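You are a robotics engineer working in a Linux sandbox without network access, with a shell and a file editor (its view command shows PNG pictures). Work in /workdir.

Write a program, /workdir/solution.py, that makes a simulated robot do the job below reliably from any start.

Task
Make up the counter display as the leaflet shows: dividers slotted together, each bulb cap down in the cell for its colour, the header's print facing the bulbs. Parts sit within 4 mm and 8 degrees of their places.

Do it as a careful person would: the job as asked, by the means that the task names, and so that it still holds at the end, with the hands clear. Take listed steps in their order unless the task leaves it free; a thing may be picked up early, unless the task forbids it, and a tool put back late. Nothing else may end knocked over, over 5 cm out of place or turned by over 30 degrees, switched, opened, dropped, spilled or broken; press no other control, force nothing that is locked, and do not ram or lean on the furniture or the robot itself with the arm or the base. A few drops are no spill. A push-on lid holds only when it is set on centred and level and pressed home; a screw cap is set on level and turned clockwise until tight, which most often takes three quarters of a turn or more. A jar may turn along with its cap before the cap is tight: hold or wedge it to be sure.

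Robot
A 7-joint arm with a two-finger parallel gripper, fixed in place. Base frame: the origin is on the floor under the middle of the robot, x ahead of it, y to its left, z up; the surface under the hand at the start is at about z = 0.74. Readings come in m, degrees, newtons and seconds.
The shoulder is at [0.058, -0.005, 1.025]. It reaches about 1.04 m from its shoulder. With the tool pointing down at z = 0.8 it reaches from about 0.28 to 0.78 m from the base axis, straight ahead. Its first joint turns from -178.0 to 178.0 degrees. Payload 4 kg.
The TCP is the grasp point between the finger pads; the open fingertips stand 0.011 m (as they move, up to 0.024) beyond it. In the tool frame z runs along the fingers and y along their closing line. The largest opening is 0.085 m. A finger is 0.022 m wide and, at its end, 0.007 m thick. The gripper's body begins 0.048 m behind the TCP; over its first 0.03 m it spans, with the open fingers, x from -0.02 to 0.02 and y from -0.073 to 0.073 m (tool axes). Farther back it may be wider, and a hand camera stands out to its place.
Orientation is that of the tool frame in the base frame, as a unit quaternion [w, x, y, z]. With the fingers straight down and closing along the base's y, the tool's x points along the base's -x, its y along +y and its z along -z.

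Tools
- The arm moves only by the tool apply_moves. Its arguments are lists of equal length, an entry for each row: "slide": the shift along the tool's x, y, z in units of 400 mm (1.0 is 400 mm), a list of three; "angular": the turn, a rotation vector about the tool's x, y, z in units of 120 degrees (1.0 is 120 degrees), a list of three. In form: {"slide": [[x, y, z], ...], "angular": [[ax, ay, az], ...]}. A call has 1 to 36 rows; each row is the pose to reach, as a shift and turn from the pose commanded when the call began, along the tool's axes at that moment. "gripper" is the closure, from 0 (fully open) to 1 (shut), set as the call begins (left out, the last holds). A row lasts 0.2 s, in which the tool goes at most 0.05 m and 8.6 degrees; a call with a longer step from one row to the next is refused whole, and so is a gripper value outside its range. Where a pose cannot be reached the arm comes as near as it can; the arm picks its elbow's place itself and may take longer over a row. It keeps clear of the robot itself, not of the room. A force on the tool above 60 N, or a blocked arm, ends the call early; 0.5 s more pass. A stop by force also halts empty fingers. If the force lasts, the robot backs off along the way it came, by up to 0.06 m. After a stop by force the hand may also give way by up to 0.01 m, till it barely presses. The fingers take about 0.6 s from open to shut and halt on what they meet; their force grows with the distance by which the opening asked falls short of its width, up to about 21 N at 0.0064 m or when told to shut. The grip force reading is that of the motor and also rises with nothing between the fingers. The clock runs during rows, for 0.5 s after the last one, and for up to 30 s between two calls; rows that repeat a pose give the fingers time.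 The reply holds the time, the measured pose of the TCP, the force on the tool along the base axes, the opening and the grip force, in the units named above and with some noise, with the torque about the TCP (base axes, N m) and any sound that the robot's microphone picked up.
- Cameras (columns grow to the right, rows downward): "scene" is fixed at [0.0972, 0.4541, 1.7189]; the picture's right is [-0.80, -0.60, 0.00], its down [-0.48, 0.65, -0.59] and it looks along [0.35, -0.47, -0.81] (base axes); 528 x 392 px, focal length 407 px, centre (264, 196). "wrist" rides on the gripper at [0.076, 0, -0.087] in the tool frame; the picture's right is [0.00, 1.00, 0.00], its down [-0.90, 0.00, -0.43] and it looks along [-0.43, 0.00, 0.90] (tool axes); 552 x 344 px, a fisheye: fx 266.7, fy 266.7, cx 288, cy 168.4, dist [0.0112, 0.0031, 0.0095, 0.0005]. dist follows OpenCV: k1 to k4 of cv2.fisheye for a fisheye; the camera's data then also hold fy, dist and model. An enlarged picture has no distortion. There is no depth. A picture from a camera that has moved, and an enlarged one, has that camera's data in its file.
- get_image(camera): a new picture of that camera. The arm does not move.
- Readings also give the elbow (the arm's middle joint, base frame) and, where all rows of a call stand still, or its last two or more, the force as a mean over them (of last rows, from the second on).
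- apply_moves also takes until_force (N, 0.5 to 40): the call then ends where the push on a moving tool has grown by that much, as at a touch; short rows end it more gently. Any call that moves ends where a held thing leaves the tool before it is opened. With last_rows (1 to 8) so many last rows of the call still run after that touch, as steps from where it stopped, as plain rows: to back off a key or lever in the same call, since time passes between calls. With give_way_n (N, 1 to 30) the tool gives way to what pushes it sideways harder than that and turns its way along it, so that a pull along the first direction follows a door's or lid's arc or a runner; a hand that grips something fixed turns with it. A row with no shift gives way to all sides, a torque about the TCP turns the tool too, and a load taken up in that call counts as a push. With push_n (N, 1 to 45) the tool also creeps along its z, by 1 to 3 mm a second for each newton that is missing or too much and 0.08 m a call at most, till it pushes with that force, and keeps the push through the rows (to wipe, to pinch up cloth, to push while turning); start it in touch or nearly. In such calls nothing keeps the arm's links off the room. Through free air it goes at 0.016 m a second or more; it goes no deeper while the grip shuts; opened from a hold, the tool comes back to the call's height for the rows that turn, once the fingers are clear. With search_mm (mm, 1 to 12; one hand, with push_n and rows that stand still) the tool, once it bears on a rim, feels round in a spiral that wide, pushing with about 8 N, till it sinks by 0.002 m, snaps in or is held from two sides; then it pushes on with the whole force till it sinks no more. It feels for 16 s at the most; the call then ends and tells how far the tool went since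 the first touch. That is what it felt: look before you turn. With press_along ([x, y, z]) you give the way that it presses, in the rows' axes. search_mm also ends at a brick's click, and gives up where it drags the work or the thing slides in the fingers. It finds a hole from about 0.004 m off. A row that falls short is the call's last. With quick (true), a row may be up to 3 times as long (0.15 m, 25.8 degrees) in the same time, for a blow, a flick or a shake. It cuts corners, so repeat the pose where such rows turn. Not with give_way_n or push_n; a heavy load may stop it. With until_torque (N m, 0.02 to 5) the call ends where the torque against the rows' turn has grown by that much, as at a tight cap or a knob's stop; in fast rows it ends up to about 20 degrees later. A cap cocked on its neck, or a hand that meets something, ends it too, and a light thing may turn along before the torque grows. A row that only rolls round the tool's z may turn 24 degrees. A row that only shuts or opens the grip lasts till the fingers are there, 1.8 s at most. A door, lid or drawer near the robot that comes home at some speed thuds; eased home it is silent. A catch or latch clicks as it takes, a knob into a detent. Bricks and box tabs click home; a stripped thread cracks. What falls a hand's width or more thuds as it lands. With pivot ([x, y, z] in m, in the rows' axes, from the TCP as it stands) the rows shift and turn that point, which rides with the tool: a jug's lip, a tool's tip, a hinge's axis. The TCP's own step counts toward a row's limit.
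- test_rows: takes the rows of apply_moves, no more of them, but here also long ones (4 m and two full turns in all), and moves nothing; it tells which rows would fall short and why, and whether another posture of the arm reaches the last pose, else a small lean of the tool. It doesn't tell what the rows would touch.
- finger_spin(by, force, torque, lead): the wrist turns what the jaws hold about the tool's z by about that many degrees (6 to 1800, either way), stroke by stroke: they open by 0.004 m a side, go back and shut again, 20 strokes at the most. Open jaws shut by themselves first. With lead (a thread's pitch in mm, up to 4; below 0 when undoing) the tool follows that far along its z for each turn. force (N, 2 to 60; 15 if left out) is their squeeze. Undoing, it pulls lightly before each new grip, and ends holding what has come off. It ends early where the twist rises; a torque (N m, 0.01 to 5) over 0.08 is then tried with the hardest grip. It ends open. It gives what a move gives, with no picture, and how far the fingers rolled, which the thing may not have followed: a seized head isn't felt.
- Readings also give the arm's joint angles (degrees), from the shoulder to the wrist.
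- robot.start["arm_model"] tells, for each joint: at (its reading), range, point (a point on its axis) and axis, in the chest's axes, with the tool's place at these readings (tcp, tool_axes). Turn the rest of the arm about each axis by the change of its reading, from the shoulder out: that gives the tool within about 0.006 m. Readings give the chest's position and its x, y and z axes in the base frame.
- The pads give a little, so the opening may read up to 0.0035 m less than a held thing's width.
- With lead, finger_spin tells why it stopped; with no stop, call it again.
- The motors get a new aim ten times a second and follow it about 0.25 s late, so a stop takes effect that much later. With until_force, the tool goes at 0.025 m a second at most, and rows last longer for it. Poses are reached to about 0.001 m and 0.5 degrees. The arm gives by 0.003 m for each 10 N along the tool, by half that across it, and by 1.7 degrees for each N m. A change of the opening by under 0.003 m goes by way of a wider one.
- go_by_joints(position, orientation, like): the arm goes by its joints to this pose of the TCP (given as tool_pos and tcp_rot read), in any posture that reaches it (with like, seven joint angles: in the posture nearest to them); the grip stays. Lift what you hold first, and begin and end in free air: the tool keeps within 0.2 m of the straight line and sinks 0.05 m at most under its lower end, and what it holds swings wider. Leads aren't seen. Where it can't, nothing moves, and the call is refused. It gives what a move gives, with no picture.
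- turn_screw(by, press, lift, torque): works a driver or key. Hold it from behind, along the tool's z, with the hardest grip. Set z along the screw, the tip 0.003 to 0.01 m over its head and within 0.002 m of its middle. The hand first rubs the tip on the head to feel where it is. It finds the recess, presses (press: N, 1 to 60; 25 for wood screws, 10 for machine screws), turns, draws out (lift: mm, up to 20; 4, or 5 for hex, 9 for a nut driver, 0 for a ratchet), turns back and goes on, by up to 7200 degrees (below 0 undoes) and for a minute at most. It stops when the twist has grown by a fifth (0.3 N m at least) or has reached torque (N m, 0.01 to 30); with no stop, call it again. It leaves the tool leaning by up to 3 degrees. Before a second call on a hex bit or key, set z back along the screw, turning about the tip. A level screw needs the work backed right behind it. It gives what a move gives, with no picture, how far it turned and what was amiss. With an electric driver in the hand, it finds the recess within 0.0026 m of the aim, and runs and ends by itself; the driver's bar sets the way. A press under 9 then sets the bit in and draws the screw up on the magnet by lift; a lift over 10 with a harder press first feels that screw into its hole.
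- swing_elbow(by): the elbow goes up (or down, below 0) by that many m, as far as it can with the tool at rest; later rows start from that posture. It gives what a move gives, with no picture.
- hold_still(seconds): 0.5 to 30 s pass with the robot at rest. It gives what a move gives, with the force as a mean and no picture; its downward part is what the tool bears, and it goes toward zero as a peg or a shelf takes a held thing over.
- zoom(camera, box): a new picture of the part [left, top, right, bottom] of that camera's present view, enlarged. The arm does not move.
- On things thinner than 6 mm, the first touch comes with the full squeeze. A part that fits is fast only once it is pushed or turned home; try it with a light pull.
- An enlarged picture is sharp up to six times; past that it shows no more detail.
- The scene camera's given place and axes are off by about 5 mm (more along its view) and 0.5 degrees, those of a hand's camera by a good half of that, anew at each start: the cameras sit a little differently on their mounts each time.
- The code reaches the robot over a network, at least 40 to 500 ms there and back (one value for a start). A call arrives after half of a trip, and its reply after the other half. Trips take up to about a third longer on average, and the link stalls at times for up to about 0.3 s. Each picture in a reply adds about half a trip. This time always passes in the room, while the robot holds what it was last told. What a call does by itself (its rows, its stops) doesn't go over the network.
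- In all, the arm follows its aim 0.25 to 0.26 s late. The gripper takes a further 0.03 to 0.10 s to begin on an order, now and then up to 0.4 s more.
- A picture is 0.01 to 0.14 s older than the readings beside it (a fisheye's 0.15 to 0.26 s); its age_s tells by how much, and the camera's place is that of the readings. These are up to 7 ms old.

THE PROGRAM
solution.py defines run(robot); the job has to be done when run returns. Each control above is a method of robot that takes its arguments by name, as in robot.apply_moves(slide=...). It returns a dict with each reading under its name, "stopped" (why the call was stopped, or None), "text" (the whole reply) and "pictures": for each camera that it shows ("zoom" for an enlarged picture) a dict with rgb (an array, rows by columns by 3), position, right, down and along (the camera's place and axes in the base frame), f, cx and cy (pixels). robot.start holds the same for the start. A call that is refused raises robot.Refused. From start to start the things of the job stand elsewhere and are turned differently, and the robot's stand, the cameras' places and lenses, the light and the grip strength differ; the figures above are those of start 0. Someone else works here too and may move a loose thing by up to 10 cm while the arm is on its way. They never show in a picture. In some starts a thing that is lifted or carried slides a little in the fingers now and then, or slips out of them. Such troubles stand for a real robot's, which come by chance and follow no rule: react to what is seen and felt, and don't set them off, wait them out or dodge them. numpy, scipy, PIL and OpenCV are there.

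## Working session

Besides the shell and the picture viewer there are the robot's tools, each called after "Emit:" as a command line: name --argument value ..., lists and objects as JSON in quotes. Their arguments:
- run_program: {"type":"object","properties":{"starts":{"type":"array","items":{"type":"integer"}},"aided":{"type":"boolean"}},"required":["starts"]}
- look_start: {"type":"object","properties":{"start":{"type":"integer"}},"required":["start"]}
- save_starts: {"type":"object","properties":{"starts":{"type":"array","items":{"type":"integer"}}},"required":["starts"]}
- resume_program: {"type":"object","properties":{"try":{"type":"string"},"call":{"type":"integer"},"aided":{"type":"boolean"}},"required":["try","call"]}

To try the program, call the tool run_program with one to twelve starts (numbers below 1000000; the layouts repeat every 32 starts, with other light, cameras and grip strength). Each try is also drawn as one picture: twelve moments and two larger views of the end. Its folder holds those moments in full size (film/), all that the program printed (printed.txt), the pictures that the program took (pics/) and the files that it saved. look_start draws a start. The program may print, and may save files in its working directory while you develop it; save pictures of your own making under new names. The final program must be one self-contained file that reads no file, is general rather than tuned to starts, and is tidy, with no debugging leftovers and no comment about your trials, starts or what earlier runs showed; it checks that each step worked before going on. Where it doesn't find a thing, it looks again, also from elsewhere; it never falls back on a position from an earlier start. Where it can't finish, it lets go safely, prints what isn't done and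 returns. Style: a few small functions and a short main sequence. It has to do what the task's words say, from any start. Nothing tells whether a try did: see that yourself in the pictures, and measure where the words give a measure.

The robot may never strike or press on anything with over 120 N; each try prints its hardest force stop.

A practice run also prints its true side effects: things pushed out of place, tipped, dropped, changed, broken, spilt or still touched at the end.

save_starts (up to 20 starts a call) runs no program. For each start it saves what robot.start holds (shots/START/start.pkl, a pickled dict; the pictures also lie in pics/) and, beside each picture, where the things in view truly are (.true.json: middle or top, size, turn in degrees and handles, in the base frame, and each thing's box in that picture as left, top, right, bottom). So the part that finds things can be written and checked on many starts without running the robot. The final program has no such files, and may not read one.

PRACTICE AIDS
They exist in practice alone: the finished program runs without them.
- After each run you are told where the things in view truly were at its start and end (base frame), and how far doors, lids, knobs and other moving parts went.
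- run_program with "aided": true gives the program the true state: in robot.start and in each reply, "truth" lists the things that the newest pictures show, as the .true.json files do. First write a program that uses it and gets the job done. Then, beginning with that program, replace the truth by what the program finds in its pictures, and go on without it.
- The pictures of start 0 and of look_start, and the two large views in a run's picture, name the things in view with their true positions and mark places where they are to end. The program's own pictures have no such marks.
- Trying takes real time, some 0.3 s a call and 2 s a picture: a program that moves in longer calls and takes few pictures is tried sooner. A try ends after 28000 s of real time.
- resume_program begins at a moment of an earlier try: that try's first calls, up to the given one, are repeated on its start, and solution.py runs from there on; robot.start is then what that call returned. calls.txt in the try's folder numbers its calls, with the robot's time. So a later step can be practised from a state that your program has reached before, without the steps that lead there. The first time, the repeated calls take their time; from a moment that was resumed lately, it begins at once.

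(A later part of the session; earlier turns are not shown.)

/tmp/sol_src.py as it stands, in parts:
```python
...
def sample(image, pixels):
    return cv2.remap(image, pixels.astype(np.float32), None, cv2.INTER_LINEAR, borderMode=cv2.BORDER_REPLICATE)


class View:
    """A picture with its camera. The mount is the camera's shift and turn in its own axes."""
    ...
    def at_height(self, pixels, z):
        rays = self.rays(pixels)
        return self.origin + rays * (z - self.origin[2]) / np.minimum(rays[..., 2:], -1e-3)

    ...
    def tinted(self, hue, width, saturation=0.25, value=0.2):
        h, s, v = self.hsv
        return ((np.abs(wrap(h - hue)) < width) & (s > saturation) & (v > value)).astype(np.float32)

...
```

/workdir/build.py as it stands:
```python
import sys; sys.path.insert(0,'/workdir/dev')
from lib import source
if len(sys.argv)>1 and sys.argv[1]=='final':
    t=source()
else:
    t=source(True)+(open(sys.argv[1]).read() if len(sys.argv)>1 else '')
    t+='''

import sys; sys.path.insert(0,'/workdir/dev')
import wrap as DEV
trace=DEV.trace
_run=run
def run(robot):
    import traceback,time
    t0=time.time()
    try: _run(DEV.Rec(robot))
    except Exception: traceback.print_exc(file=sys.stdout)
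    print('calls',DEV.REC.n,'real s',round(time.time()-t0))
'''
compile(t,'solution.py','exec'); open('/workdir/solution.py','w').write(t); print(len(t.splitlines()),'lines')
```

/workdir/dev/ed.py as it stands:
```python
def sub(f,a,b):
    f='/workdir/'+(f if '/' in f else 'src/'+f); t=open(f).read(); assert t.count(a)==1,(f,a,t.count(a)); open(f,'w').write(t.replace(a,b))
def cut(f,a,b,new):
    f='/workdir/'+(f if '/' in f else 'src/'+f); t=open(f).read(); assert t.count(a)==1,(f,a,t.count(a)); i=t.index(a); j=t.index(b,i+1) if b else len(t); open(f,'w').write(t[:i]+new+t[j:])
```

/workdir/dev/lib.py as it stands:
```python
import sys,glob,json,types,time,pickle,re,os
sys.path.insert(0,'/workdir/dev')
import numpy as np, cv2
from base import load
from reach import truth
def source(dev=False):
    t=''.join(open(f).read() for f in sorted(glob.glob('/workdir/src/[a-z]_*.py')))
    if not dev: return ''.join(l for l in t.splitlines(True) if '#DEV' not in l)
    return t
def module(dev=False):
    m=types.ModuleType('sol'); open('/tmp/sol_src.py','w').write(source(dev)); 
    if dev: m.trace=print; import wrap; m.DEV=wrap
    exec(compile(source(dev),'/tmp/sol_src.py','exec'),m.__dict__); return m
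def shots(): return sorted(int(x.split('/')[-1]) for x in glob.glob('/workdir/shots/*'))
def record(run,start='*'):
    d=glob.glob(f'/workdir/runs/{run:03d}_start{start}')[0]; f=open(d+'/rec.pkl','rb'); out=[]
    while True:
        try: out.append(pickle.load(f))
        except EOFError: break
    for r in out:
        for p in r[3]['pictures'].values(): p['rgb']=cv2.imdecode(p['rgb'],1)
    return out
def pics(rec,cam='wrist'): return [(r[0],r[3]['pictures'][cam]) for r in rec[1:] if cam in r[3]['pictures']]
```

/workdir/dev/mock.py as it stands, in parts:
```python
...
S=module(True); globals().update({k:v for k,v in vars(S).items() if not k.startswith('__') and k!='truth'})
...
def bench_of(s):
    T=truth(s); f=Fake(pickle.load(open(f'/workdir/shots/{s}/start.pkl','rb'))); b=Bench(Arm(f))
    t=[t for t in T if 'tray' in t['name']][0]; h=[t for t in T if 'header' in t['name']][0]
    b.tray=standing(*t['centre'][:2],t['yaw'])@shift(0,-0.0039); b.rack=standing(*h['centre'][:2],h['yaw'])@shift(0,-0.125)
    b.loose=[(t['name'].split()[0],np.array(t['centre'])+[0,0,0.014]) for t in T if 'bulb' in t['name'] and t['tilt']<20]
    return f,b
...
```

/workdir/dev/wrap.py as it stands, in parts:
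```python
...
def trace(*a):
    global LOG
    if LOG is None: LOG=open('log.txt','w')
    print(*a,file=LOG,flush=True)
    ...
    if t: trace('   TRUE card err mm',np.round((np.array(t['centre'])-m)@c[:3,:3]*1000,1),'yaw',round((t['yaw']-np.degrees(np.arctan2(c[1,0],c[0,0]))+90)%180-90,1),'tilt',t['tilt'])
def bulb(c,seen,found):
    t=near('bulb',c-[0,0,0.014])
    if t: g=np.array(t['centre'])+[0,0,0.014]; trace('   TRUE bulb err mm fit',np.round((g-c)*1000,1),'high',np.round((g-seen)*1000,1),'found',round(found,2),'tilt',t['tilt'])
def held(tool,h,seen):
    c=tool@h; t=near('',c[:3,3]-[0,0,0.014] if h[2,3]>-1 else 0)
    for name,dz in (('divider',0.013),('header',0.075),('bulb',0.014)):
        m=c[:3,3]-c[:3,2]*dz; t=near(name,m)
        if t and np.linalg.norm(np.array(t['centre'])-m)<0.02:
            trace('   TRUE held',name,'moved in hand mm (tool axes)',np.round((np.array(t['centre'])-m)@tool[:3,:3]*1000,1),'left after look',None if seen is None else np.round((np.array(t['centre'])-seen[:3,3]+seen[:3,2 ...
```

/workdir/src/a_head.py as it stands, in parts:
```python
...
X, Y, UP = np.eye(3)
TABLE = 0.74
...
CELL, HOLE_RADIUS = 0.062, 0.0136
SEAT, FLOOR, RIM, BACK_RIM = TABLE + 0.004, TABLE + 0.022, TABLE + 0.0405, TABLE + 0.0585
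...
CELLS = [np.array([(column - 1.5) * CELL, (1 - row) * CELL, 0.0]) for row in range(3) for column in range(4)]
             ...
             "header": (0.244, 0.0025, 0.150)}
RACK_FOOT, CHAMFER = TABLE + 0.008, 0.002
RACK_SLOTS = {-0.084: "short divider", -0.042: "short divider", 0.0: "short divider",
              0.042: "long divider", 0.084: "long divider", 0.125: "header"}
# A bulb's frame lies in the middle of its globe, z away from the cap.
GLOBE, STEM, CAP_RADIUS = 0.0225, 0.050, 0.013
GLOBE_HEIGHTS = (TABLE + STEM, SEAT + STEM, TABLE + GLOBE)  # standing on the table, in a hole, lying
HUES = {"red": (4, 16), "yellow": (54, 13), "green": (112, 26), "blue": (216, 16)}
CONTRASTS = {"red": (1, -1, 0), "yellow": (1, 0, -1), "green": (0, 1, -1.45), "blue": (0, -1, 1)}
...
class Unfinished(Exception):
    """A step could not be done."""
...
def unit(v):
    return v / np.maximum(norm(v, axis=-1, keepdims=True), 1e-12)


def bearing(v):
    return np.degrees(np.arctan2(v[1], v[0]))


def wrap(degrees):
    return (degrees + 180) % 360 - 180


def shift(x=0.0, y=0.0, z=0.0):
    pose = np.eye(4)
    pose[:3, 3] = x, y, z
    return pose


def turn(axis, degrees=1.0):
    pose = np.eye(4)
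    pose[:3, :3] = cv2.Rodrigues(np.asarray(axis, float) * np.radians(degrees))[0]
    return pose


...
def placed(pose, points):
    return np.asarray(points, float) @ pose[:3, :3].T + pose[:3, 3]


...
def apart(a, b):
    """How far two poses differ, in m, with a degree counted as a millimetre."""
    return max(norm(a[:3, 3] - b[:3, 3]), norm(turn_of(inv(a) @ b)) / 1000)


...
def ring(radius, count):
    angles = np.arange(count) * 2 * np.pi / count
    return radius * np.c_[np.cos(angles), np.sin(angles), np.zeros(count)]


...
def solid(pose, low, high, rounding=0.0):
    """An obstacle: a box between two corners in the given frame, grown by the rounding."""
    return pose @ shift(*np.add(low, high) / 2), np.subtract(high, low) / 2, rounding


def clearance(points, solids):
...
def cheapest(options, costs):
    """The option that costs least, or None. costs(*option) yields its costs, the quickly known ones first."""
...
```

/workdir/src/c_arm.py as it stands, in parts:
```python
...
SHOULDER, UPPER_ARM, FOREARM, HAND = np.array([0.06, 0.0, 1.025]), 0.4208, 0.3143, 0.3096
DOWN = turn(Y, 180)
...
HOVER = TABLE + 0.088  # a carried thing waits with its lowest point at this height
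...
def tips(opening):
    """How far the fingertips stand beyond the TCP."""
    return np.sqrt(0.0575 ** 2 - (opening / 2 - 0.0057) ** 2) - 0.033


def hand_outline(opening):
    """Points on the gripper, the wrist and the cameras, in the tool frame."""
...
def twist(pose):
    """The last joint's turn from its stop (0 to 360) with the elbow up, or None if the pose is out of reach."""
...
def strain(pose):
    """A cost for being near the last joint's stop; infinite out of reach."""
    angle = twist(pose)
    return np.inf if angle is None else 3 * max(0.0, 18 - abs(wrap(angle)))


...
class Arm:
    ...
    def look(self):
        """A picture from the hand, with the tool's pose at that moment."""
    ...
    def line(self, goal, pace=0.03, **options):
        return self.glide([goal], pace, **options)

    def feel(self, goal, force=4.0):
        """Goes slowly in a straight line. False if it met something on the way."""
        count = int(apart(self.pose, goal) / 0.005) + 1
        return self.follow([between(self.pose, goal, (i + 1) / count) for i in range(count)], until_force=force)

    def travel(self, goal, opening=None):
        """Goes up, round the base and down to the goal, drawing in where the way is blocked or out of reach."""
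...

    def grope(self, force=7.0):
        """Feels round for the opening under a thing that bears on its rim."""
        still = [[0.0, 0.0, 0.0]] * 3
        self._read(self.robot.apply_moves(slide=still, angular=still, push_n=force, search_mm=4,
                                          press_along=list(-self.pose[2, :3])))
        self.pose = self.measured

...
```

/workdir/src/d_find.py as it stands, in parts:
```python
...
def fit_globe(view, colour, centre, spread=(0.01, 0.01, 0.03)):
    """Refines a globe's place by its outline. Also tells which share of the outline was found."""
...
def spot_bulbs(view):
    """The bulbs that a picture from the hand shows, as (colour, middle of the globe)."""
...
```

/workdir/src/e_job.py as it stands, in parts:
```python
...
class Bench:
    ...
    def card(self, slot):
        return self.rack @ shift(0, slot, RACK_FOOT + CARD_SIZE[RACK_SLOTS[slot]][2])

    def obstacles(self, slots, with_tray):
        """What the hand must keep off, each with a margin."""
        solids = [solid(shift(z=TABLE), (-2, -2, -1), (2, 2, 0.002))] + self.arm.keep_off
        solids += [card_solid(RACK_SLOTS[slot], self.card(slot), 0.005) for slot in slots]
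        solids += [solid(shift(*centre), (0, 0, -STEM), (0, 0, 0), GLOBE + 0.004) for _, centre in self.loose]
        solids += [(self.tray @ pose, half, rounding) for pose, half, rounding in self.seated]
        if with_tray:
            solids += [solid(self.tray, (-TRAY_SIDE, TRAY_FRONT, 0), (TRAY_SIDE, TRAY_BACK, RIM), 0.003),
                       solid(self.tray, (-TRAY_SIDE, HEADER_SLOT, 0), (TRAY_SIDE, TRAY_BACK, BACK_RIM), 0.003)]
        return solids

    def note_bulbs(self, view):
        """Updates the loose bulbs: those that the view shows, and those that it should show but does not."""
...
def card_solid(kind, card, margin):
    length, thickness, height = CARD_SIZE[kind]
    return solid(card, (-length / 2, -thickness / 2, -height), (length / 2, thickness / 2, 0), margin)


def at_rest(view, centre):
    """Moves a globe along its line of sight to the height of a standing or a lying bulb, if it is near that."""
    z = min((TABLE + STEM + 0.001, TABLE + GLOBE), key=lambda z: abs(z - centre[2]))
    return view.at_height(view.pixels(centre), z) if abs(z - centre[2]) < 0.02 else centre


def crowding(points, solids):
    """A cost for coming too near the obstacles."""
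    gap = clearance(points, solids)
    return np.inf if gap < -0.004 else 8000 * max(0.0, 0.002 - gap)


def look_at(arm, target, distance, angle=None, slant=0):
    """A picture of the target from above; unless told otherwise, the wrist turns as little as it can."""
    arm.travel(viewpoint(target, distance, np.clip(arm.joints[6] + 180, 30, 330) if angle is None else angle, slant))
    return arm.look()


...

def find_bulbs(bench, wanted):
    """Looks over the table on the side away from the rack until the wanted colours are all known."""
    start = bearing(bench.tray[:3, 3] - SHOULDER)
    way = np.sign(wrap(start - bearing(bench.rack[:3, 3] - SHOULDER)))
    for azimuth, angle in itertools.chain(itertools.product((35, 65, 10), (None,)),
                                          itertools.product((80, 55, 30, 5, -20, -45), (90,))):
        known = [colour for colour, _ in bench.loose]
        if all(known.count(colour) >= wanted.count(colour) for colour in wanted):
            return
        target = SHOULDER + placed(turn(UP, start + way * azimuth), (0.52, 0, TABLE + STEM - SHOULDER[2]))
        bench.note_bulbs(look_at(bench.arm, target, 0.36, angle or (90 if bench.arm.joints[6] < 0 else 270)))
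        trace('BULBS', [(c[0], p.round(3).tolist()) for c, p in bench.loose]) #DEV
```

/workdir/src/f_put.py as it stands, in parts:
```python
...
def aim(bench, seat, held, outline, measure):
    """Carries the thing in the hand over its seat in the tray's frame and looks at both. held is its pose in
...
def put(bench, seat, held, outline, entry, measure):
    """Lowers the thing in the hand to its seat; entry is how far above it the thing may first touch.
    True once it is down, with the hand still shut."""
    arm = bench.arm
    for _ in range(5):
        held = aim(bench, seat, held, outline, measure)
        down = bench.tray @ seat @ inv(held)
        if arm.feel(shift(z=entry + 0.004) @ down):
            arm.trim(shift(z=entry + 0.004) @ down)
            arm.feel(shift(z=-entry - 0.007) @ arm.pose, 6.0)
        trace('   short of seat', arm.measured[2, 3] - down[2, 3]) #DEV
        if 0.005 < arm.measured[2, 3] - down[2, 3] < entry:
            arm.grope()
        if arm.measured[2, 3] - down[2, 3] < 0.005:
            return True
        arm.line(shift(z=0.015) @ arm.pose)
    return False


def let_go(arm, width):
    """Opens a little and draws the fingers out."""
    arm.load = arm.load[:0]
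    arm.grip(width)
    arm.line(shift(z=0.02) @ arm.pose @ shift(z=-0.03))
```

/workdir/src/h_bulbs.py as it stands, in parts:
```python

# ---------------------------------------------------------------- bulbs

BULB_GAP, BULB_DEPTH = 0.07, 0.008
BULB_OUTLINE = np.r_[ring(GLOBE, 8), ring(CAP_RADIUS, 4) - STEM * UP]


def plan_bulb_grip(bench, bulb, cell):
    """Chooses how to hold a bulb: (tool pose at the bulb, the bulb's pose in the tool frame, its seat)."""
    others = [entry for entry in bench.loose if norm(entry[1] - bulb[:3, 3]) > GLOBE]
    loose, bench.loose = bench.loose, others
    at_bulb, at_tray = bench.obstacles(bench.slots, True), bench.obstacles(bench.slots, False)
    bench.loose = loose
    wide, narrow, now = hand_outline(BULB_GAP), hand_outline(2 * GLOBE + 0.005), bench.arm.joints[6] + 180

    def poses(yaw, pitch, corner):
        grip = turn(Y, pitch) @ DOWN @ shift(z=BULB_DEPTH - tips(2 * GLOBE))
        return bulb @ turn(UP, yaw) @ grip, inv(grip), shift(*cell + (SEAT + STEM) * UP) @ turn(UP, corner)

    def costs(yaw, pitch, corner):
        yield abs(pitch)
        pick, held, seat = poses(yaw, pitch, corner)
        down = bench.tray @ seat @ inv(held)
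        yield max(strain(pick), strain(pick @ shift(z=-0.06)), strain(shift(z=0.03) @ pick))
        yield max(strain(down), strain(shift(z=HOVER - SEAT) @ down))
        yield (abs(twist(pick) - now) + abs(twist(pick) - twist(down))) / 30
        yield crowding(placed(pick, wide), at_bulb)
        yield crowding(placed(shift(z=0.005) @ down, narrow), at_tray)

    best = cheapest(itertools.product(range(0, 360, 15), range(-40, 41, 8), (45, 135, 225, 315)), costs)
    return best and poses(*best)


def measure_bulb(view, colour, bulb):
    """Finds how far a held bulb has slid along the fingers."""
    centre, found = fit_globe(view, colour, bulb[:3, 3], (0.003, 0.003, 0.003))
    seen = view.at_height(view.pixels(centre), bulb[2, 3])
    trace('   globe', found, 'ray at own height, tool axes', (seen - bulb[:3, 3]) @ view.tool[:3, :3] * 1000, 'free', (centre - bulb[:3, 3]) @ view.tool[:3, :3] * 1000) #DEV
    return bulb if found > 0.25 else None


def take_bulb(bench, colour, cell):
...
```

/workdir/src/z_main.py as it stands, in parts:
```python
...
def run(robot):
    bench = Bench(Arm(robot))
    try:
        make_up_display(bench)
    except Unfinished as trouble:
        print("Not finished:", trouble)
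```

```bash
cd /workdir && cat > /tmp/e.py <<'EOF'
import sys; sys.path.insert(0,'/workdir/dev')
from ed import *
sub('a_head.py','''GLOBE, STEM, CAP_RADIUS = 0.0225, 0.050, 0.013
GLOBE_HEIGHTS = (TABLE + STEM, SEAT + STEM, TABLE + GLOBE)  # standing on the table, in a hole, lying
''','''GLOBE, STEM, CAP_RADIUS, LYING = 0.0225, 0.050, 0.013, 76
ON_TABLE = {TABLE + STEM: 0, TABLE + GLOBE: LYING}  # the globe's possible heights, each with the bulb's tilt
ON_PAD = {SEAT + STEM: 0, FLOOR + STEM: 0, FLOOR + GLOBE: LYING}
''')
sub('c_arm.py','''    def feel(self, goal, force=4.0):''','''    def feel(self, goal, force=4.0, step=0.005):''')
sub('c_arm.py','apart(self.pose, goal) / 0.005','apart(self.pose, goal) / step')
sub('c_arm.py','''    def grope(self, force=7.0):''','''    def grope(self, width):''')
sub('c_arm.py','push_n=force, search_mm=4','push_n=7, search_mm=width')
sub('f_put.py','''    for _ in range(5):
        held = aim(''','''    for width in (4, 5, 7, 9):
        held = aim(''')
sub('f_put.py','arm.grope()','arm.grope(width)')
sub('f_put.py','arm.feel(shift(z=-entry - 0.007) @ arm.pose, 6.0)','arm.feel(shift(z=-entry - 0.008) @ arm.pose, 5.0, 0.003)')
open('/workdir/src/d_find.py','a').write('''

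def fit_bulb(view, colour, centre):
    """A bulb's pose from a close look. It stands or lies, on the table or on the pad that holds spare bulbs."""
    centre, _ = fit_globe(view, colour, centre)
    on_table = sample(view.table(), view.pixels(centre * [1, 1, 0] + FLOOR * UP + ring(0.028, 36))[None]).mean() > 0.05
    z, tilt = min((ON_TABLE if on_table else ON_PAD).items(), key=lambda rest: abs(rest[0] - centre[2]))
    bulb = shift(*view.at_height(view.pixels(centre), z))

    def share(image, pose, across, down):
        return sample(image, view.pixels(placed(pose, [[(0, y, -z) for y in across for z in down]]))).mean()

    def likeness(heading):
        pose, cap = bulb @ turn(UP, heading) @ turn(Y, -tilt), np.arange(0.031, 0.042, 0.002)
        return (share(neck, pose, np.arange(-0.009, 0.01, 0.003), (0.024, 0.026))
                - share(table, pose, np.arange(-0.012, 0.013, 0.002), cap) + share(table, pose, (-0.016, 0.016), cap))

    neck, table = view.tinted(*HUES[colour]), view.table()
    return bulb @ turn(UP, max(np.arange(360), key=likeness)) @ turn(Y, -tilt) if tilt else bulb


def globe_miss(view, colour, centre):
    """How far a globe is from where it is expected, across the line of sight; None if it is not there."""
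    seen, found = fit_globe(view, colour, centre, (0.005, 0.005, 0.005))
    sight = unit(seen - view.origin)
    trace('   globe', found) #DEV
    return view.origin + sight * (sight @ (centre - view.origin)) - centre if found > 0.35 else None
''')
cut('e_job.py','    def obstacles(','        solids += [(self.tray @','''    def bulbs(self, colour):
        """The loose bulbs of a colour, the handiest first. Those printed on the leaflet do not count."""
        centres = [centre for c, centre in self.loose if c == colour and norm(centre - SHOULDER) < 0.9
                   and clearance(centre[None], self.arm.keep_off) > 0]
        return sorted(centres, key=lambda centre: norm((centre - self.tray[:3, 3])[:2]) - 20 * centre[2])

    def forget(self, centre):
        self.loose = [entry for entry in self.loose if norm((entry[1] - centre)[:2]) > GLOBE]

    def obstacles(self, slots, with_tray):
        """What the hand must keep off, each with a margin."""
        solids = [solid(shift(z=TABLE), (-2, -2, -1), (2, 2, 0.002))] + self.arm.keep_off
        solids += [card_solid(RACK_SLOTS[slot], self.card(slot), 0.005) for slot in slots]
        solids += [solid(shift(*centre), (0, 0, -STEM), (0, 0, 0), GLOBE + 0.004) for _, centre in self.loose]
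''')
sub('e_job.py','z = min((TABLE + STEM + 0.001, TABLE + GLOBE), key','z = min(ON_TABLE, key')
cut('e_job.py','def find_bulbs(',None,'''def find_bulbs(bench, colour):
    """Looks over the table, first on the side away from the rack, until a bulb of the colour is known."""
    start = bearing(bench.tray[:3, 3] - SHOULDER)
    way = np.sign(wrap(start - bearing(bench.rack[:3, 3] - SHOULDER)))
    for radius, azimuth in itertools.product((0.52, 0.36, 0.66), (35, 65, 10, 90, -20, -50)):
        if bench.bulbs(colour):
            return bench.bulbs(colour)
        target = SHOULDER + placed(turn(UP, start + way * azimuth), (radius, 0, TABLE + STEM - SHOULDER[2]))
        if clearance(target[None], bench.arm.keep_off) > 0.05:
            bench.note_bulbs(look_at(bench.arm, target, 0.36, 90 if bench.arm.joints[6] < 0 else 270))
        trace('BULBS', [(c[0], p.round(3).tolist()) for c, p in bench.loose]) #DEV
    raise Unfinished(f"no {colour} bulb was found")
''')
open('/workdir/src/h_bulbs.py','w').write('''

# ---------------------------------------------------------------- bulbs

BULB_GAP, BULB_DEPTH = 0.064, 0.008
BULB_OUTLINE = np.r_[ring(GLOBE, 8), ring(CAP_RADIUS, 4) - STEM * UP]


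def plan_bulb_grip(bench, view, bulb, cell):
    """Chooses how to hold a bulb: (tool in the bulb's frame, its seat), or None. The hand is pitched to reach
    far, and to take a lying bulb so that it can be turned upright."""
    at_bulb, at_tray = bench.obstacles(bench.slots, True), bench.obstacles(bench.slots, False)
    wide, narrow, now = hand_outline(BULB_GAP), hand_outline(2 * GLOBE + 0.005), bench.arm.joints[6] + 180
    cluttered = 1 - view.table()

    def poses(yaw, pitch, corner):
        grip = turn(UP, yaw) @ turn(Y, pitch) @ DOWN @ shift(z=BULB_DEPTH - tips(2 * GLOBE))
        return grip, shift(*cell + (SEAT + STEM) * UP) @ turn(UP, corner - yaw)

    def costs(yaw, pitch, corner):
        yield abs(pitch)
        grip, seat = poses(yaw, pitch, corner)
        pick, down = bulb @ grip, bench.tray @ seat @ grip
        yield max(strain(pick), strain(pick @ shift(z=-0.06)), strain(shift(z=0.03) @ pick))
        yield max(strain(down), strain(shift(z=HOVER - SEAT) @ down))
        yield (abs(twist(pick) - now) + abs(twist(pick) - twist(down))) / 30
        hand = placed(pick, wide)
        yield crowding(hand, at_bulb)
        yield crowding(placed(shift(z=0.005) @ down, narrow), at_tray)
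        low = hand[hand[:, 2] < FLOOR + 0.003]
        yield 2 * sample(cluttered, view.pixels(low)[None]).sum() if len(low) else 0

    yaws = range(0, 360, 15) if bulb[2, 2] > 0.9 else (0, 15, 165, 180, 195, 345)
    best = cheapest(itertools.product(yaws, range(-56, 57, 4), (45, 135, 225, 315)), costs)
    return best and poses(*best)


def look_at_bulb(bench, colour, centre):
    """Looks closely where a bulb was last seen. Returns the picture and the bulb's pose, None if it is gone."""
    view = look_at(bench.arm, centre, 0.22)
    bench.forget(centre)
    bench.note_bulbs(view)
    near = [other for other in bench.bulbs(colour) if norm((other - centre)[:2]) < 0.04]
    return view, fit_bulb(view, colour, near[0]) if near else None


def measure_bulb(view, colour, bulb):
    """Finds how far a held bulb has sunk in the fingers."""
    miss, sight = globe_miss(view, colour, bulb[:3, 3]), unit(bulb[:3, 3] - view.origin)
    return None if miss is None else shift(z=miss[2] / (1.1 - sight[2] ** 2)) @ bulb


def take_bulb(bench, colour, centre, cell):
    """Lifts the bulb. Returns its pose in the tool frame and its seat, or None."""
    arm = bench.arm
    view, bulb = look_at_bulb(bench, colour, centre)
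    if bulb is None:
        return None
    bench.forget(bulb[:3, 3])
    plan = plan_bulb_grip(bench, view, bulb, cell)
    if plan:
        grip, seat = plan
        arm.travel(bulb @ grip @ shift(z=-0.06), BULB_GAP)
        miss = globe_miss(arm.look(), colour, bulb[:3, 3])
        DEV.bulb(bulb, miss) #DEV
        if miss is not None and norm(miss) < 0.003:
            bulb = shift(*0.6 * miss[:2]) @ bulb
            if arm.feel(bulb @ grip) and 0.038 < arm.grip(0) < 0.05:
                held = inv(arm.measured) @ bulb
                arm.load = placed(held, BULB_OUTLINE)
                if arm.line(shift(z=0.03) @ arm.pose, 0.012):
                    return held, seat
            let_go(arm, BULB_GAP)
    bench.loose.append((colour, bulb[:3, 3]))
    return None


def set_bulb(bench, colour, cell):
    """Brings a bulb of the colour to the cell."""
    arm = bench.arm
    for attempt in range(8):
        known = find_bulbs(bench, colour)
        try:
            taken = take_bulb(bench, colour, known[attempt // 2 % len(known)], cell)
            if taken is None:
                continue
            held, seat = taken
            if not put(bench, seat, held, BULB_OUTLINE, FLOOR - SEAT, lambda view, bulb: measure_bulb(view, colour, bulb)):
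                raise Unfinished(f"a {colour} bulb would not go in")
        except Slipped:
            trace('NOTE bulb slipped') #DEV
            below = arm.pose[:3, 3] * [1, 1, 0] + (TABLE + GLOBE) * UP
            let_go(arm, BULB_GAP)
            bench.note_bulbs(look_at(arm, below, 0.36))
            continue
        let_go(arm, 2 * GLOBE + 0.005)
        bench.seated.append(solid(seat, (0, 0, -STEM), (0, 0, 0), GLOBE))
        bench.filled += 1
        return
    raise Unfinished(f"a {colour} bulb could not be taken")
''')
cut('dev/wrap.py','def bulb(','def held(','''def bulb(b,miss):
    m=b[:3,3]-b[:3,2]*0.014; t=near('bulb',m); tilt=round(np.degrees(np.arccos(min(1,b[2,2]))))
    if tilt: trace('NOTE lying bulb at',b[:3,3].round(3),'cap toward',round(np.degrees(np.arctan2(-b[1,2],-b[0,2]))))
    trace('   low look miss',None if miss is None else (miss*1000).round(1),'z',b[2,3].round(4))
    if t and np.linalg.norm(np.array(t['centre'])-m)<0.02: trace('   TRUE bulb err mm',np.round((np.array(t['centre'])-m)*1000,1),'tilt',t['tilt'],'yaw',t['yaw'])
''')
sub('z_main.py','''    except Unfinished as trouble:''','''    except (Unfinished, Slipped) as trouble:''')
EOF
python /tmp/e.py
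cat > dev/t_lying.py <<'EOF'
from mock import *
S.trace=lambda *a:None
def mount_of(d):
    l=[l for l in open(d+'/log.txt') if l.startswith('TRAY')][-1]; return np.array(re.findall(r'\[(.*?)\]',l)[-1].split(),float)
rec=dict(pics(record(15,7))); mount=mount_of('runs/015_start7'); ims=[]
for n in (153,157,233,235,240,261,263):
    v=View(rec[n],mount)
    for c,p in spot_bulbs(v):
        if c=='blue' and norm(p[:2]-[.258,-.283])<.09:
            t0=time.time(); b=fit_bulb(v,c,p); print(n,p,b[:3,3],(b[:3,3]-b[:3,2]*.014).round(4),bearing(-b[:3,2]),round(time.time()-t0,2))
class V:
    def table(s): return np.ones((344,552),np.float32)
    def pixels(s,p): return np.zeros(p.shape[:-1]+(2,))
rng=np.random.default_rng(0)
for s in (0,1,2,3,5,14):
    f,b=bench_of(s); b.slots=[0.125]; loose=b.loose; row=[]; top=0.788
    b.seated=[card_solid('long divider',shift(0,y,top),0) for y in (.031,-.031)]+[card_solid('short divider',shift(x,0,top)@turn(UP,90),0) for x in (-CELL,0,CELL)]
    base=list(b.seated); t0=time.time()
    for k in range(9):
        i=rng.integers(8,12); b.seated=base+[solid(shift(*c+(SEAT+STEM)*UP),(0,0,-STEM),(0,0,0),GLOBE) for c in CELLS[:i]]
        c=loose[k%len(loose)][1]; b.loose=[loose[j] for j in rng.choice(len(loose),11-i,replace=False) if j!=k%len(loose)]; h=rng.uniform(-180,180)
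        L=[]; S.trace=lambda *a:L.append(a)
        p=plan_bulb_grip(b,V(),shift(c[0],c[1],TABLE+GLOBE)@turn(UP,bearing(c-SHOULDER)+h)@turn(Y,-76),CELLS[i])
        row.append(f"r{norm((c-SHOULDER)[:2]):.2f} h{h:.0f} "+('NONE' if p is None else 'p%d:%d'%(L[-1][1][1],L[-1][2])))
    print(s,' | '.join(row),round((time.time()-t0)/9,2))
EOF
python dev/t_lying.py
```

```text
153 [ 0.2739 -0.3585  0.7862] [ 0.2746 -0.3587  0.79  ] [ 0.2746 -0.3587  0.776 ] -180.0 0.08
157 [ 0.2535 -0.2695  0.7611] [ 0.2539 -0.27    0.7625] [ 0.2455 -0.2593  0.7591] 128.0 0.39
233 [ 0.2535 -0.2695  0.7595] [ 0.2541 -0.2695  0.7625] [ 0.2579 -0.2826  0.7591] -73.99999999999999 0.38
235 [ 0.2532 -0.2697  0.7608] [ 0.254  -0.2697  0.7625] [ 0.2578 -0.2828  0.7591] -73.99999999999999 0.41
240 [ 0.2531 -0.2699  0.7595] [ 0.2537 -0.2699  0.7625] [ 0.2574 -0.2829  0.7591] -73.99999999999999 0.38
261 [ 0.2518 -0.27    0.7599] [ 0.2523 -0.27    0.7625] [ 0.2563 -0.283   0.7591] -73.0 0.37
263 [ 0.2517 -0.2702  0.761 ] [ 0.2524 -0.2702  0.7625] [ 0.2562 -0.2833  0.7591] -73.99999999999999 0.39
0 r0.70 h-83 p-32:35 | r0.72 h-174 NONE | r0.41 h83 p-8:30 | r0.37 h157 p-28:56 | r0.53 h-179 p-52:70 | r0.51 h129 p32:39 | r0.47 h83 p-8:18 | r0.31 h131 p28:36 | r0.64 h-170 NONE 0.26
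1 r0.79 h53 p-8:18 | r0.34 h-42 p-44:51 | r0.54 h173 NONE | r0.65 h67 p-8:18 | r0.41 h68 p28:36 | r0.60 h-131 p-44:51 | r0.34 h-68 p28:37 | r0.51 h140 p40:47 | r0.79 h26 p-8:22 0.37
2 r0.58 h-58 p-20:34 | r0.40 h140 p-20:28 | r0.67 h-150 NONE | r0.47 h103 p-8:9 | r0.69 h-94 p28:49 | r0.71 h-159 NONE | r0.26 h-59 p-8:30 | r0.63 h-18 p28:36 | r0.34 h-97 p-20:45 0.36
3 r0.71 h-161 NONE | r0.36 h-109 p-8:29 | r0.68 h29 p-20:26 | r0.51 h159 p-48:53 | r0.60 h154 p56:84 | r0.63 h164 NONE | r0.74 h43 p-8:9 | r0.32 h-14 NONE | r0.44 h93 p-8:9 0.25
5 r0.72 h103 p-48:87 | r0.44 h156 p32:41 | r0.36 h168 p-28:47 | r0.60 h131 p-44:68 | r0.48 h170 p40:49 | r0.72 h-96 p40:52 | r0.33 h-84 p-40:58 | r0.60 h14 p-40:46 | r0.62 h155 NONE 0.34
14 r0.62 h84 p-8:8 | r0.68 h-174 NONE | r0.74 h-156 NONE | r0.61 h-56 p-8:18 | r0.54 h-87 p-8:17 | r0.44 h-99 p-8:18 | r0.43 h19 p-40:51 | r0.34 h22 NONE | r0.43 h-76 p-40:52 0.33
```

```bash
cd /workdir && cat > /tmp/e.py <<'EOF'
import sys; sys.path.insert(0,'/workdir/dev')
from ed import *
sub('h_bulbs.py','''        yield abs(pitch)
        grip, seat = poses(yaw, pitch, corner)
        pick, down = bulb @ grip, bench.tray @ seat @ grip
''','''        yield pitch ** 2 / 60
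        grip, seat = poses(yaw, pitch, corner)
        pick, down = bulb @ grip, bench.tray @ seat @ grip
        yield 110 * (1 + pick[2, 2])
''')
sub('a_head.py','TABLE + 0.008, 0.002','TABLE + 0.008, 0.0015')
EOF
python /tmp/e.py; python dev/t_lying.py | tail -6; python build.py
```

```text
0 r0.70 h-83 p-36:50 | r0.72 h-174 NONE | r0.41 h83 p36:54 | r0.37 h157 p-48:68 | r0.53 h-179 p-52:75 | r0.51 h129 p36:54 | r0.47 h83 p36:54 | r0.31 h131 p36:55 | r0.64 h-170 NONE 0.21
1 r0.79 h53 p36:50 | r0.34 h-42 p-44:58 | r0.54 h173 NONE | r0.65 h67 p36:52 | r0.41 h68 p36:55 | r0.60 h-131 p-44:59 | r0.34 h-68 p36:56 | r0.51 h140 p40:55 | r0.79 h26 p40:49 0.21
2 r0.58 h-58 p40:53 | r0.40 h140 p-36:52 | r0.67 h-150 NONE | r0.47 h103 p-36:51 | r0.69 h-94 p40:62 | r0.71 h-159 NONE | r0.26 h-59 p40:64 | r0.63 h-18 p40:54 | r0.34 h-97 p40:56 0.21
3 r0.71 h-161 NONE | r0.36 h-109 p36:55 | r0.68 h29 p-36:50 | r0.51 h159 p-48:59 | r0.60 h154 p56:90 | r0.63 h164 NONE | r0.74 h43 p-36:51 | r0.32 h-14 NONE | r0.44 h93 p-36:51 0.18
5 r0.72 h103 p-48:93 | r0.44 h156 p36:56 | r0.36 h168 p40:57 | r0.60 h131 p-44:75 | r0.48 h170 p40:57 | r0.72 h-96 p40:62 | r0.33 h-84 p-40:66 | r0.60 h14 p-40:53 | r0.62 h155 NONE 0.2
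14 r0.62 h84 p-36:49 | r0.68 h-174 NONE | r0.74 h-156 NONE | r0.61 h-56 p36:52 | r0.54 h-87 p36:53 | r0.44 h-99 p36:54 | r0.43 h19 p-48:58 | r0.34 h22 NONE | r0.43 h-76 p-40:59 0.19
1107 lines
```

Emit:
run_program --starts '[1,7,12,13,15,16]' --aided true

```text
start 1: the program ran to its end; ended at 494 s after 228 calls; force stops 0; side effects: none; picture: runs/019_start1/film.png
truly, at the start (base frame, m): display tray middle [0.584, -0.193, 0.769], turned -137.0 degrees; long divider middle [0.819, -0.028, 0.761], turned -126.0 degrees; long divider middle [0.853, -0.052, 0.761], turned -126.0 degrees; short divider middle [0.716, 0.045, 0.761], turned -126.0 degrees; short divider middle [0.75, 0.021, 0.761], turned -126.0 degrees; short divider middle [0.784, -0.003, 0.761], turned -126.0 degrees; header card middle [0.885, -0.075, 0.823], turned -126.0 degrees; yellow party bulb middle [0.357, -0.594, 0.759], turned -121.0 degrees; blue party bulb middle [0.586, -0.584, 0.776], turned 75.0 degrees; green party bulb middle [0.228, -0.3, 0.776], turned 5.0 degrees; red party bulb middle [0.442, -0.388, 0.78], turned -135.0 degrees; blue party bulb middle [0.538, -0.439, 0.776], turned -121.0 degrees; green party bulb middle [0.126, -0.406, 0.776], turned -52.0 degrees; red party bulb middle [0.406, -0.487, 0.776], turned -164.0 degrees; yellow party bulb middle [0.359, -0.16, 0.776], turned -160.0 degrees; green party bulb middle [0.159, -0.504, 0.776], turned 48.0 degrees
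truly, at the end (base frame, m): display tray middle [0.585, -0.192, 0.769], turned -137.0 degrees; long divider middle [0.604, -0.213, 0.775], turned -137.0 degrees; long divider middle [0.56, -0.168, 0.775], turned -137.0 degrees; short divider middle [0.537, -0.233, 0.775], turned 134.0 degrees; short divider middle [0.582, -0.19, 0.775], turned 134.0 degrees; short divider middle [0.628, -0.148, 0.775], turned 133.0 degrees; header card middle [0.886, -0.075, 0.823], turned -125.0 degrees; yellow party bulb middle [0.357, -0.594, 0.759], turned -121.0 degrees; blue party bulb middle [0.65, -0.126, 0.78], turned 104.0 degrees; green party bulb middle [0.693, -0.171, 0.78], turned 61.0 degrees; red party bulb middle [0.562, -0.211, 0.781], turned -84.0 degrees; blue party bulb middle [0.538, -0.439, 0.776], turned -121.0 degrees; green party bulb middle [0.605, -0.169, 0.78], turned 7.0 degrees; red party bulb middle [0.406, -0.487, 0.776], turned -164.0 degrees; yellow party bulb middle [0.602, -0.256, 0.78], turned -160.0 degrees; green party bulb middle [0.159, -0.504, 0.776], turned 48.0 degrees
Not finished: a yellow bulb could not be taken
calls 228 real s 458

start 7: the program ran to its end; ended at 495 s after 209 calls; force stops 0; side effects: cd green1 is still touched; picture: runs/019_start7/film.png
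truly, at the start (base frame, m): display tray middle [0.425, -0.065, 0.769], turned -89.0 degrees; long divider middle [0.525, 0.227, 0.761], turned -80.0 degrees; long divider middle [0.567, 0.234, 0.761], turned -80.0 degrees; short divider middle [0.401, 0.205, 0.761], turned -80.0 degrees; short divider middle [0.443, 0.213, 0.761], turned -80.0 degrees; short divider middle [0.484, 0.22, 0.761], turned -80.0 degrees; header card middle [0.606, 0.241, 0.823], turned -80.0 degrees; yellow party bulb middle [0.548, -0.519, 0.776], turned -36.0 degrees; blue party bulb middle [0.55, -0.403, 0.776], turned 61.0 degrees; green party bulb middle [0.617, -0.22, 0.776], turned -157.0 degrees; red party bulb middle [0.573, 0.016, 0.776], turned -111.0 degrees; blue party bulb middle [0.275, -0.359, 0.776], turned -64.0 degrees; green party bulb middle [0.441, -0.44, 0.78], turned -90.0 degrees; red party bulb middle [0.264, -0.224, 0.776], turned 136.0 degrees; yellow party bulb middle [0.44, -0.316, 0.78], turned -90.0 degrees; green party bulb middle [0.248, -0.134, 0.776], turned 45.0 degrees
truly, at the end (base frame, m): display tray middle [0.422, -0.057, 0.769], turned -92.0 degrees; long divider middle [0.45, -0.057, 0.775], turned -92.0 degrees; long divider middle [0.387, -0.056, 0.775], turned -92.0 degrees; short divider middle [0.417, -0.118, 0.775], turned 178.0 degrees; short divider middle [0.419, -0.056, 0.775], turned 178.0 degrees; short divider middle [0.42, 0.005, 0.775], turned 178.0 degrees; header card middle [0.604, 0.24, 0.823], turned -80.0 degrees; yellow party bulb middle [0.548, -0.519, 0.776], turned -36.0 degrees; blue party bulb middle [0.422, 0.037, 0.78], turned 73.0 degrees; green party bulb middle [0.484, 0.035, 0.78], turned -137.0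 degrees; red party bulb middle [0.482, -0.027, 0.78], turned -107.0 degrees; blue party bulb middle [0.478, -0.153, 0.78], turned -17.0 degrees; green party bulb middle [0.422, -0.023, 0.808], turned -51.0 degrees; red party bulb middle [0.264, -0.224, 0.776], turned 136.0 degrees; yellow party bulb middle [0.48, -0.09, 0.78], turned -61.0 degrees; green party bulb middle [0.282, -0.115, 0.759], turned 84.0 degrees
Not finished: a green bulb would not go in
calls 209 real s 551

start 12: the program ran to its end; ended at 641 s after 261 calls; force stops 0; side effects: none; picture: runs/019_start12/film.png
truly, at the start (base frame, m): display tray middle [0.381, 0.393, 0.769], turned -29.0 degrees; long divider middle [0.198, 0.669, 0.761], turned -66.0 degrees; long divider middle [0.236, 0.686, 0.761], turned -66.0 degrees; short divider middle [0.082, 0.618, 0.761], turned -66.0 degrees; short divider middle [0.121, 0.635, 0.761], turned -66.0 degrees; short divider middle [0.159, 0.652, 0.761], turned -66.0 degrees; header card middle [0.273, 0.702, 0.823], turned -66.0 degrees; yellow party bulb middle [0.617, 0.468, 0.776], turned 119.0 degrees; blue party bulb middle [0.715, 0.005, 0.776], turned 146.0 degrees; green party bulb middle [0.732, 0.169, 0.78], turned -45.0 degrees; red party bulb middle [0.6, 0.301, 0.78], turned -45.0 degrees; blue party bulb middle [0.818, 0.257, 0.776], turned 42.0 degrees; green party bulb middle [0.616, 0.0, 0.776], turned 102.0 degrees; red party bulb middle [0.497, 0.562, 0.776], turned -3.0 degrees; yellow party bulb middle [0.6, 0.213, 0.78], turned -45.0 degrees; green party bulb middle [0.505, 0.104, 0.776], turned 7.0 degrees
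truly, at the end (base frame, m): display tray middle [0.376, 0.397, 0.769], turned -28.0 degrees; long divider middle [0.388, 0.422, 0.775], turned -28.0 degrees; long divider middle [0.359, 0.367, 0.775], turned -28.0 degrees; short divider middle [0.428, 0.365, 0.775], turned -118.0 degrees; short divider middle [0.373, 0.394, 0.775], turned -118.0 degrees; short divider middle [0.319, 0.424, 0.775], turned -118.0 degrees; header card middle [0.273, 0.701, 0.823], turned -67.0 degrees; yellow party bulb middle [0.43, 0.434, 0.78], turned 120.0 degrees; blue party bulb middle [0.317, 0.353, 0.78], turned -152.0 degrees; green party bulb middle [0.347, 0.409, 0.78], turned 17.0 degrees; red party bulb middle [0.6, 0.301, 0.78], turned -45.0 degrees; blue party bulb middle [0.485, 0.404, 0.78], turned 59.0 degrees; green party bulb middle [0.372, 0.325, 0.78], turned 149.0 degrees; red party bulb middle [0.376, 0.463, 0.78], turned -2.0 degrees; yellow party bulb middle [0.456, 0.35, 0.78], turned -28.0 degrees; green party bulb middle [0.32, 0.492, 0.78], turned 54.0 degrees
Not finished: a red bulb could not be taken
calls 261 real s 577

start 13: the program ran to its end; ended at 720 s after 311 calls; force stops 0; side effects: none; picture: runs/019_start13/film.png
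truly, at the start (base frame, m): display tray middle [0.441, 0.016, 0.769], turned -97.0 degrees; long divider middle [0.451, 0.335, 0.761], turned -114.0 degrees; long divider middle [0.489, 0.318, 0.761], turned -114.0 degrees; short divider middle [0.336, 0.386, 0.761], turned -114.0 degrees; short divider middle [0.374, 0.369, 0.761], turned -114.0 degrees; short divider middle [0.413, 0.352, 0.761], turned -114.0 degrees; header card middle [0.526, 0.302, 0.823], turned -114.0 degrees; yellow party bulb middle [0.505, -0.509, 0.776], turned -61.0 degrees; blue party bulb middle [0.537, -0.336, 0.78], turned -90.0 degrees; green party bulb middle [0.687, -0.386, 0.776], turned 56.0 degrees; red party bulb middle [0.627, -0.282, 0.776], turned 13.0 degrees; blue party bulb middle [0.31, -0.256, 0.776], turned -149.0 degrees; green party bulb middle [0.628, -0.475, 0.776], turned 148.0 degrees; red party bulb middle [0.611, -0.076, 0.776], turned 69.0 degrees; yellow party bulb middle [0.638, -0.153, 0.776], turned -36.0 degrees; green party bulb middle [0.321, -0.356, 0.776], turned 55.0 degrees
truly, at the end (base frame, m): display tray middle [0.441, 0.019, 0.769], turned -96.0 degrees; long divider middle [0.469, 0.017, 0.775], turned -96.0 degrees; long divider middle [0.407, 0.024, 0.775], turned -97.0 degrees; short divider middle [0.431, -0.041, 0.775], turned 173.0 degrees; short divider middle [0.438, 0.021, 0.775], turned 174.0 degrees; short divider middle [0.445, 0.082, 0.775], turned 174.0 degrees; header card middle [0.537, 0.007, 0.819], turned -96.0 degrees; yellow party bulb middle [0.387, 0.119, 0.78], turned -7.0 degrees; blue party bulb middle [0.38, 0.058, 0.78], turned -51.0 degrees; green party bulb middle [0.442, 0.051, 0.78], turned 95.0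 degrees; red party bulb middle [0.366, -0.065, 0.78], turned 37.0 degrees; blue party bulb middle [0.489, -0.08, 0.78], turned -126.0 degrees; green party bulb middle [0.373, -0.004, 0.78], turned -174.0 degrees; red party bulb middle [0.503, 0.044, 0.78], turned 78.0 degrees; yellow party bulb middle [0.428, -0.073, 0.78], turned -27.0 degrees; green party bulb middle [0.51, 0.105, 0.78], turned 109.0 degrees
calls 311 real s 625

start 15: the program ran to its end; ended at 781 s after 288 calls; force stops 0; side effects: none; picture: runs/019_start15/film.png
truly, at the start (base frame, m): display tray middle [0.51, -0.039, 0.769], turned -89.0 degrees; long divider middle [0.485, 0.281, 0.761], turned -111.0 degrees; long divider middle [0.524, 0.266, 0.761], turned -111.0 degrees; short divider middle [0.367, 0.327, 0.761], turned -111.0 degrees; short divider middle [0.406, 0.312, 0.761], turned -111.0 degrees; short divider middle [0.446, 0.297, 0.761], turned -111.0 degrees; header card middle [0.561, 0.252, 0.823], turned -111.0 degrees; yellow party bulb middle [0.757, -0.314, 0.776], turned -57.0 degrees; blue party bulb middle [0.617, -0.232, 0.776], turned -172.0 degrees; green party bulb middle [0.586, -0.563, 0.776], turned -107.0 degrees; red party bulb middle [0.537, -0.262, 0.78], turned -90.0 degrees; blue party bulb middle [0.298, -0.386, 0.776], turned 29.0 degrees; green party bulb middle [0.306, -0.516, 0.776], turned -142.0 degrees; red party bulb middle [0.357, -0.023, 0.776], turned 162.0 degrees; yellow party bulb middle [0.325, -0.256, 0.776], turned 9.0 degrees; green party bulb middle [0.657, -0.418, 0.776], turned 35.0 degrees
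truly, at the end (base frame, m): display tray middle [0.508, -0.051, 0.769], turned -88.0 degrees; long divider middle [0.535, -0.049, 0.775], turned -87.0 degrees; long divider middle [0.473, -0.053, 0.775], turned 93.0 degrees; short divider middle [0.507, -0.113, 0.775], turned -175.0 degrees; short divider middle [0.504, -0.051, 0.775], turned -176.0 degrees; short divider middle [0.502, 0.011, 0.775], turned -176.0 degrees; header card middle [0.561, 0.251, 0.823], turned -112.0 degrees; yellow party bulb middle [0.438, 0.039, 0.78], turned -11.0 degrees; blue party bulb middle [0.571, -0.142, 0.78], turned -165.0 degrees; green party bulb middle [0.443, -0.085, 0.78], turned -44.0 degrees; blue party bulb middle [0.5, 0.042, 0.78], turned 92.0 degrees; green party bulb middle [0.503, -0.02, 0.78], turned -76.0 degrees; yellow party bulb middle [0.568, -0.079, 0.78], turned 45.0 degrees; green party bulb middle [0.563, 0.045, 0.78], turned 78.0 degrees; red party bulb middle [0.413, -0.262, 0.78], turned -90.0 degrees; yellow party bulb middle [0.508, -0.145, 0.78], turned -73.0 degrees
Not finished: a red bulb could not be taken
calls 288 real s 734

start 16: the program ran to its end; ended at 429 s after 200 calls; force stops 0; side effects: cd yellow2 is still touched; picture: runs/019_start16/film.png
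truly, at the start (base frame, m): display tray middle [0.251, 0.424, 0.769], turned -124.0 degrees; long divider middle [0.073, 0.684, 0.761], turned -34.0 degrees; long divider middle [0.096, 0.719, 0.761], turned -34.0 degrees; short divider middle [0.003, 0.579, 0.761], turned -34.0 degrees; short divider middle [0.026, 0.614, 0.761], turned -34.0 degrees; short divider middle [0.049, 0.649, 0.761], turned -34.0 degrees; header card middle [0.118, 0.752, 0.823], turned -34.0 degrees; yellow party bulb middle [0.374, 0.597, 0.776], turned 148.0 degrees; blue party bulb middle [0.466, 0.076, 0.776], turned 56.0 degrees; green party bulb middle [0.756, 0.342, 0.776], turned 29.0 degrees; red party bulb middle [0.611, 0.449, 0.776], turned 127.0 degrees; blue party bulb middle [0.473, 0.484, 0.776], turned 26.0 degrees; green party bulb middle [0.647, 0.062, 0.776], turned -73.0 degrees; red party bulb middle [0.654, 0.363, 0.776], turned -101.0 degrees; yellow party bulb middle [0.494, 0.248, 0.78], turned -45.0 degrees; green party bulb middle [0.551, -0.002, 0.776], turned 31.0 degrees
truly, at the end (base frame, m): display tray middle [0.252, 0.424, 0.769], turned -124.0 degrees; long divider middle [0.274, 0.409, 0.775], turned -124.0 degrees; long divider middle [0.224, 0.444, 0.775], turned -124.0 degrees; short divider middle [0.214, 0.375, 0.775], turned -34.0 degrees; short divider middle [0.249, 0.426, 0.775], turned -35.0 degrees; short divider middle [0.284, 0.478, 0.775], turned -35.0 degrees; header card middle [0.118, 0.751, 0.823], turned -34.0 degrees; yellow party bulb middle [0.283, 0.365, 0.78], turned 143.0 degrees; blue party bulb middle [0.466, 0.076, 0.776], turned 56.0 degrees; green party bulb middle [0.353, 0.468, 0.78], turned 40.0 degrees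; red party bulb middle [0.231, 0.4, 0.78], turned 153.0 degrees; blue party bulb middle [0.247, 0.315, 0.78], turned 36.0 degrees; green party bulb middle [0.647, 0.062, 0.776], turned -73.0 degrees; red party bulb middle [0.654, 0.363, 0.776], turned -101.0 degrees; yellow party bulb middle [0.494, 0.248, 0.78], turned -45.0 degrees; green party bulb middle [0.266, 0.452, 0.78], turned 102.0 degrees
Not finished: a yellow bulb would not go in
calls 200 real s 423
```

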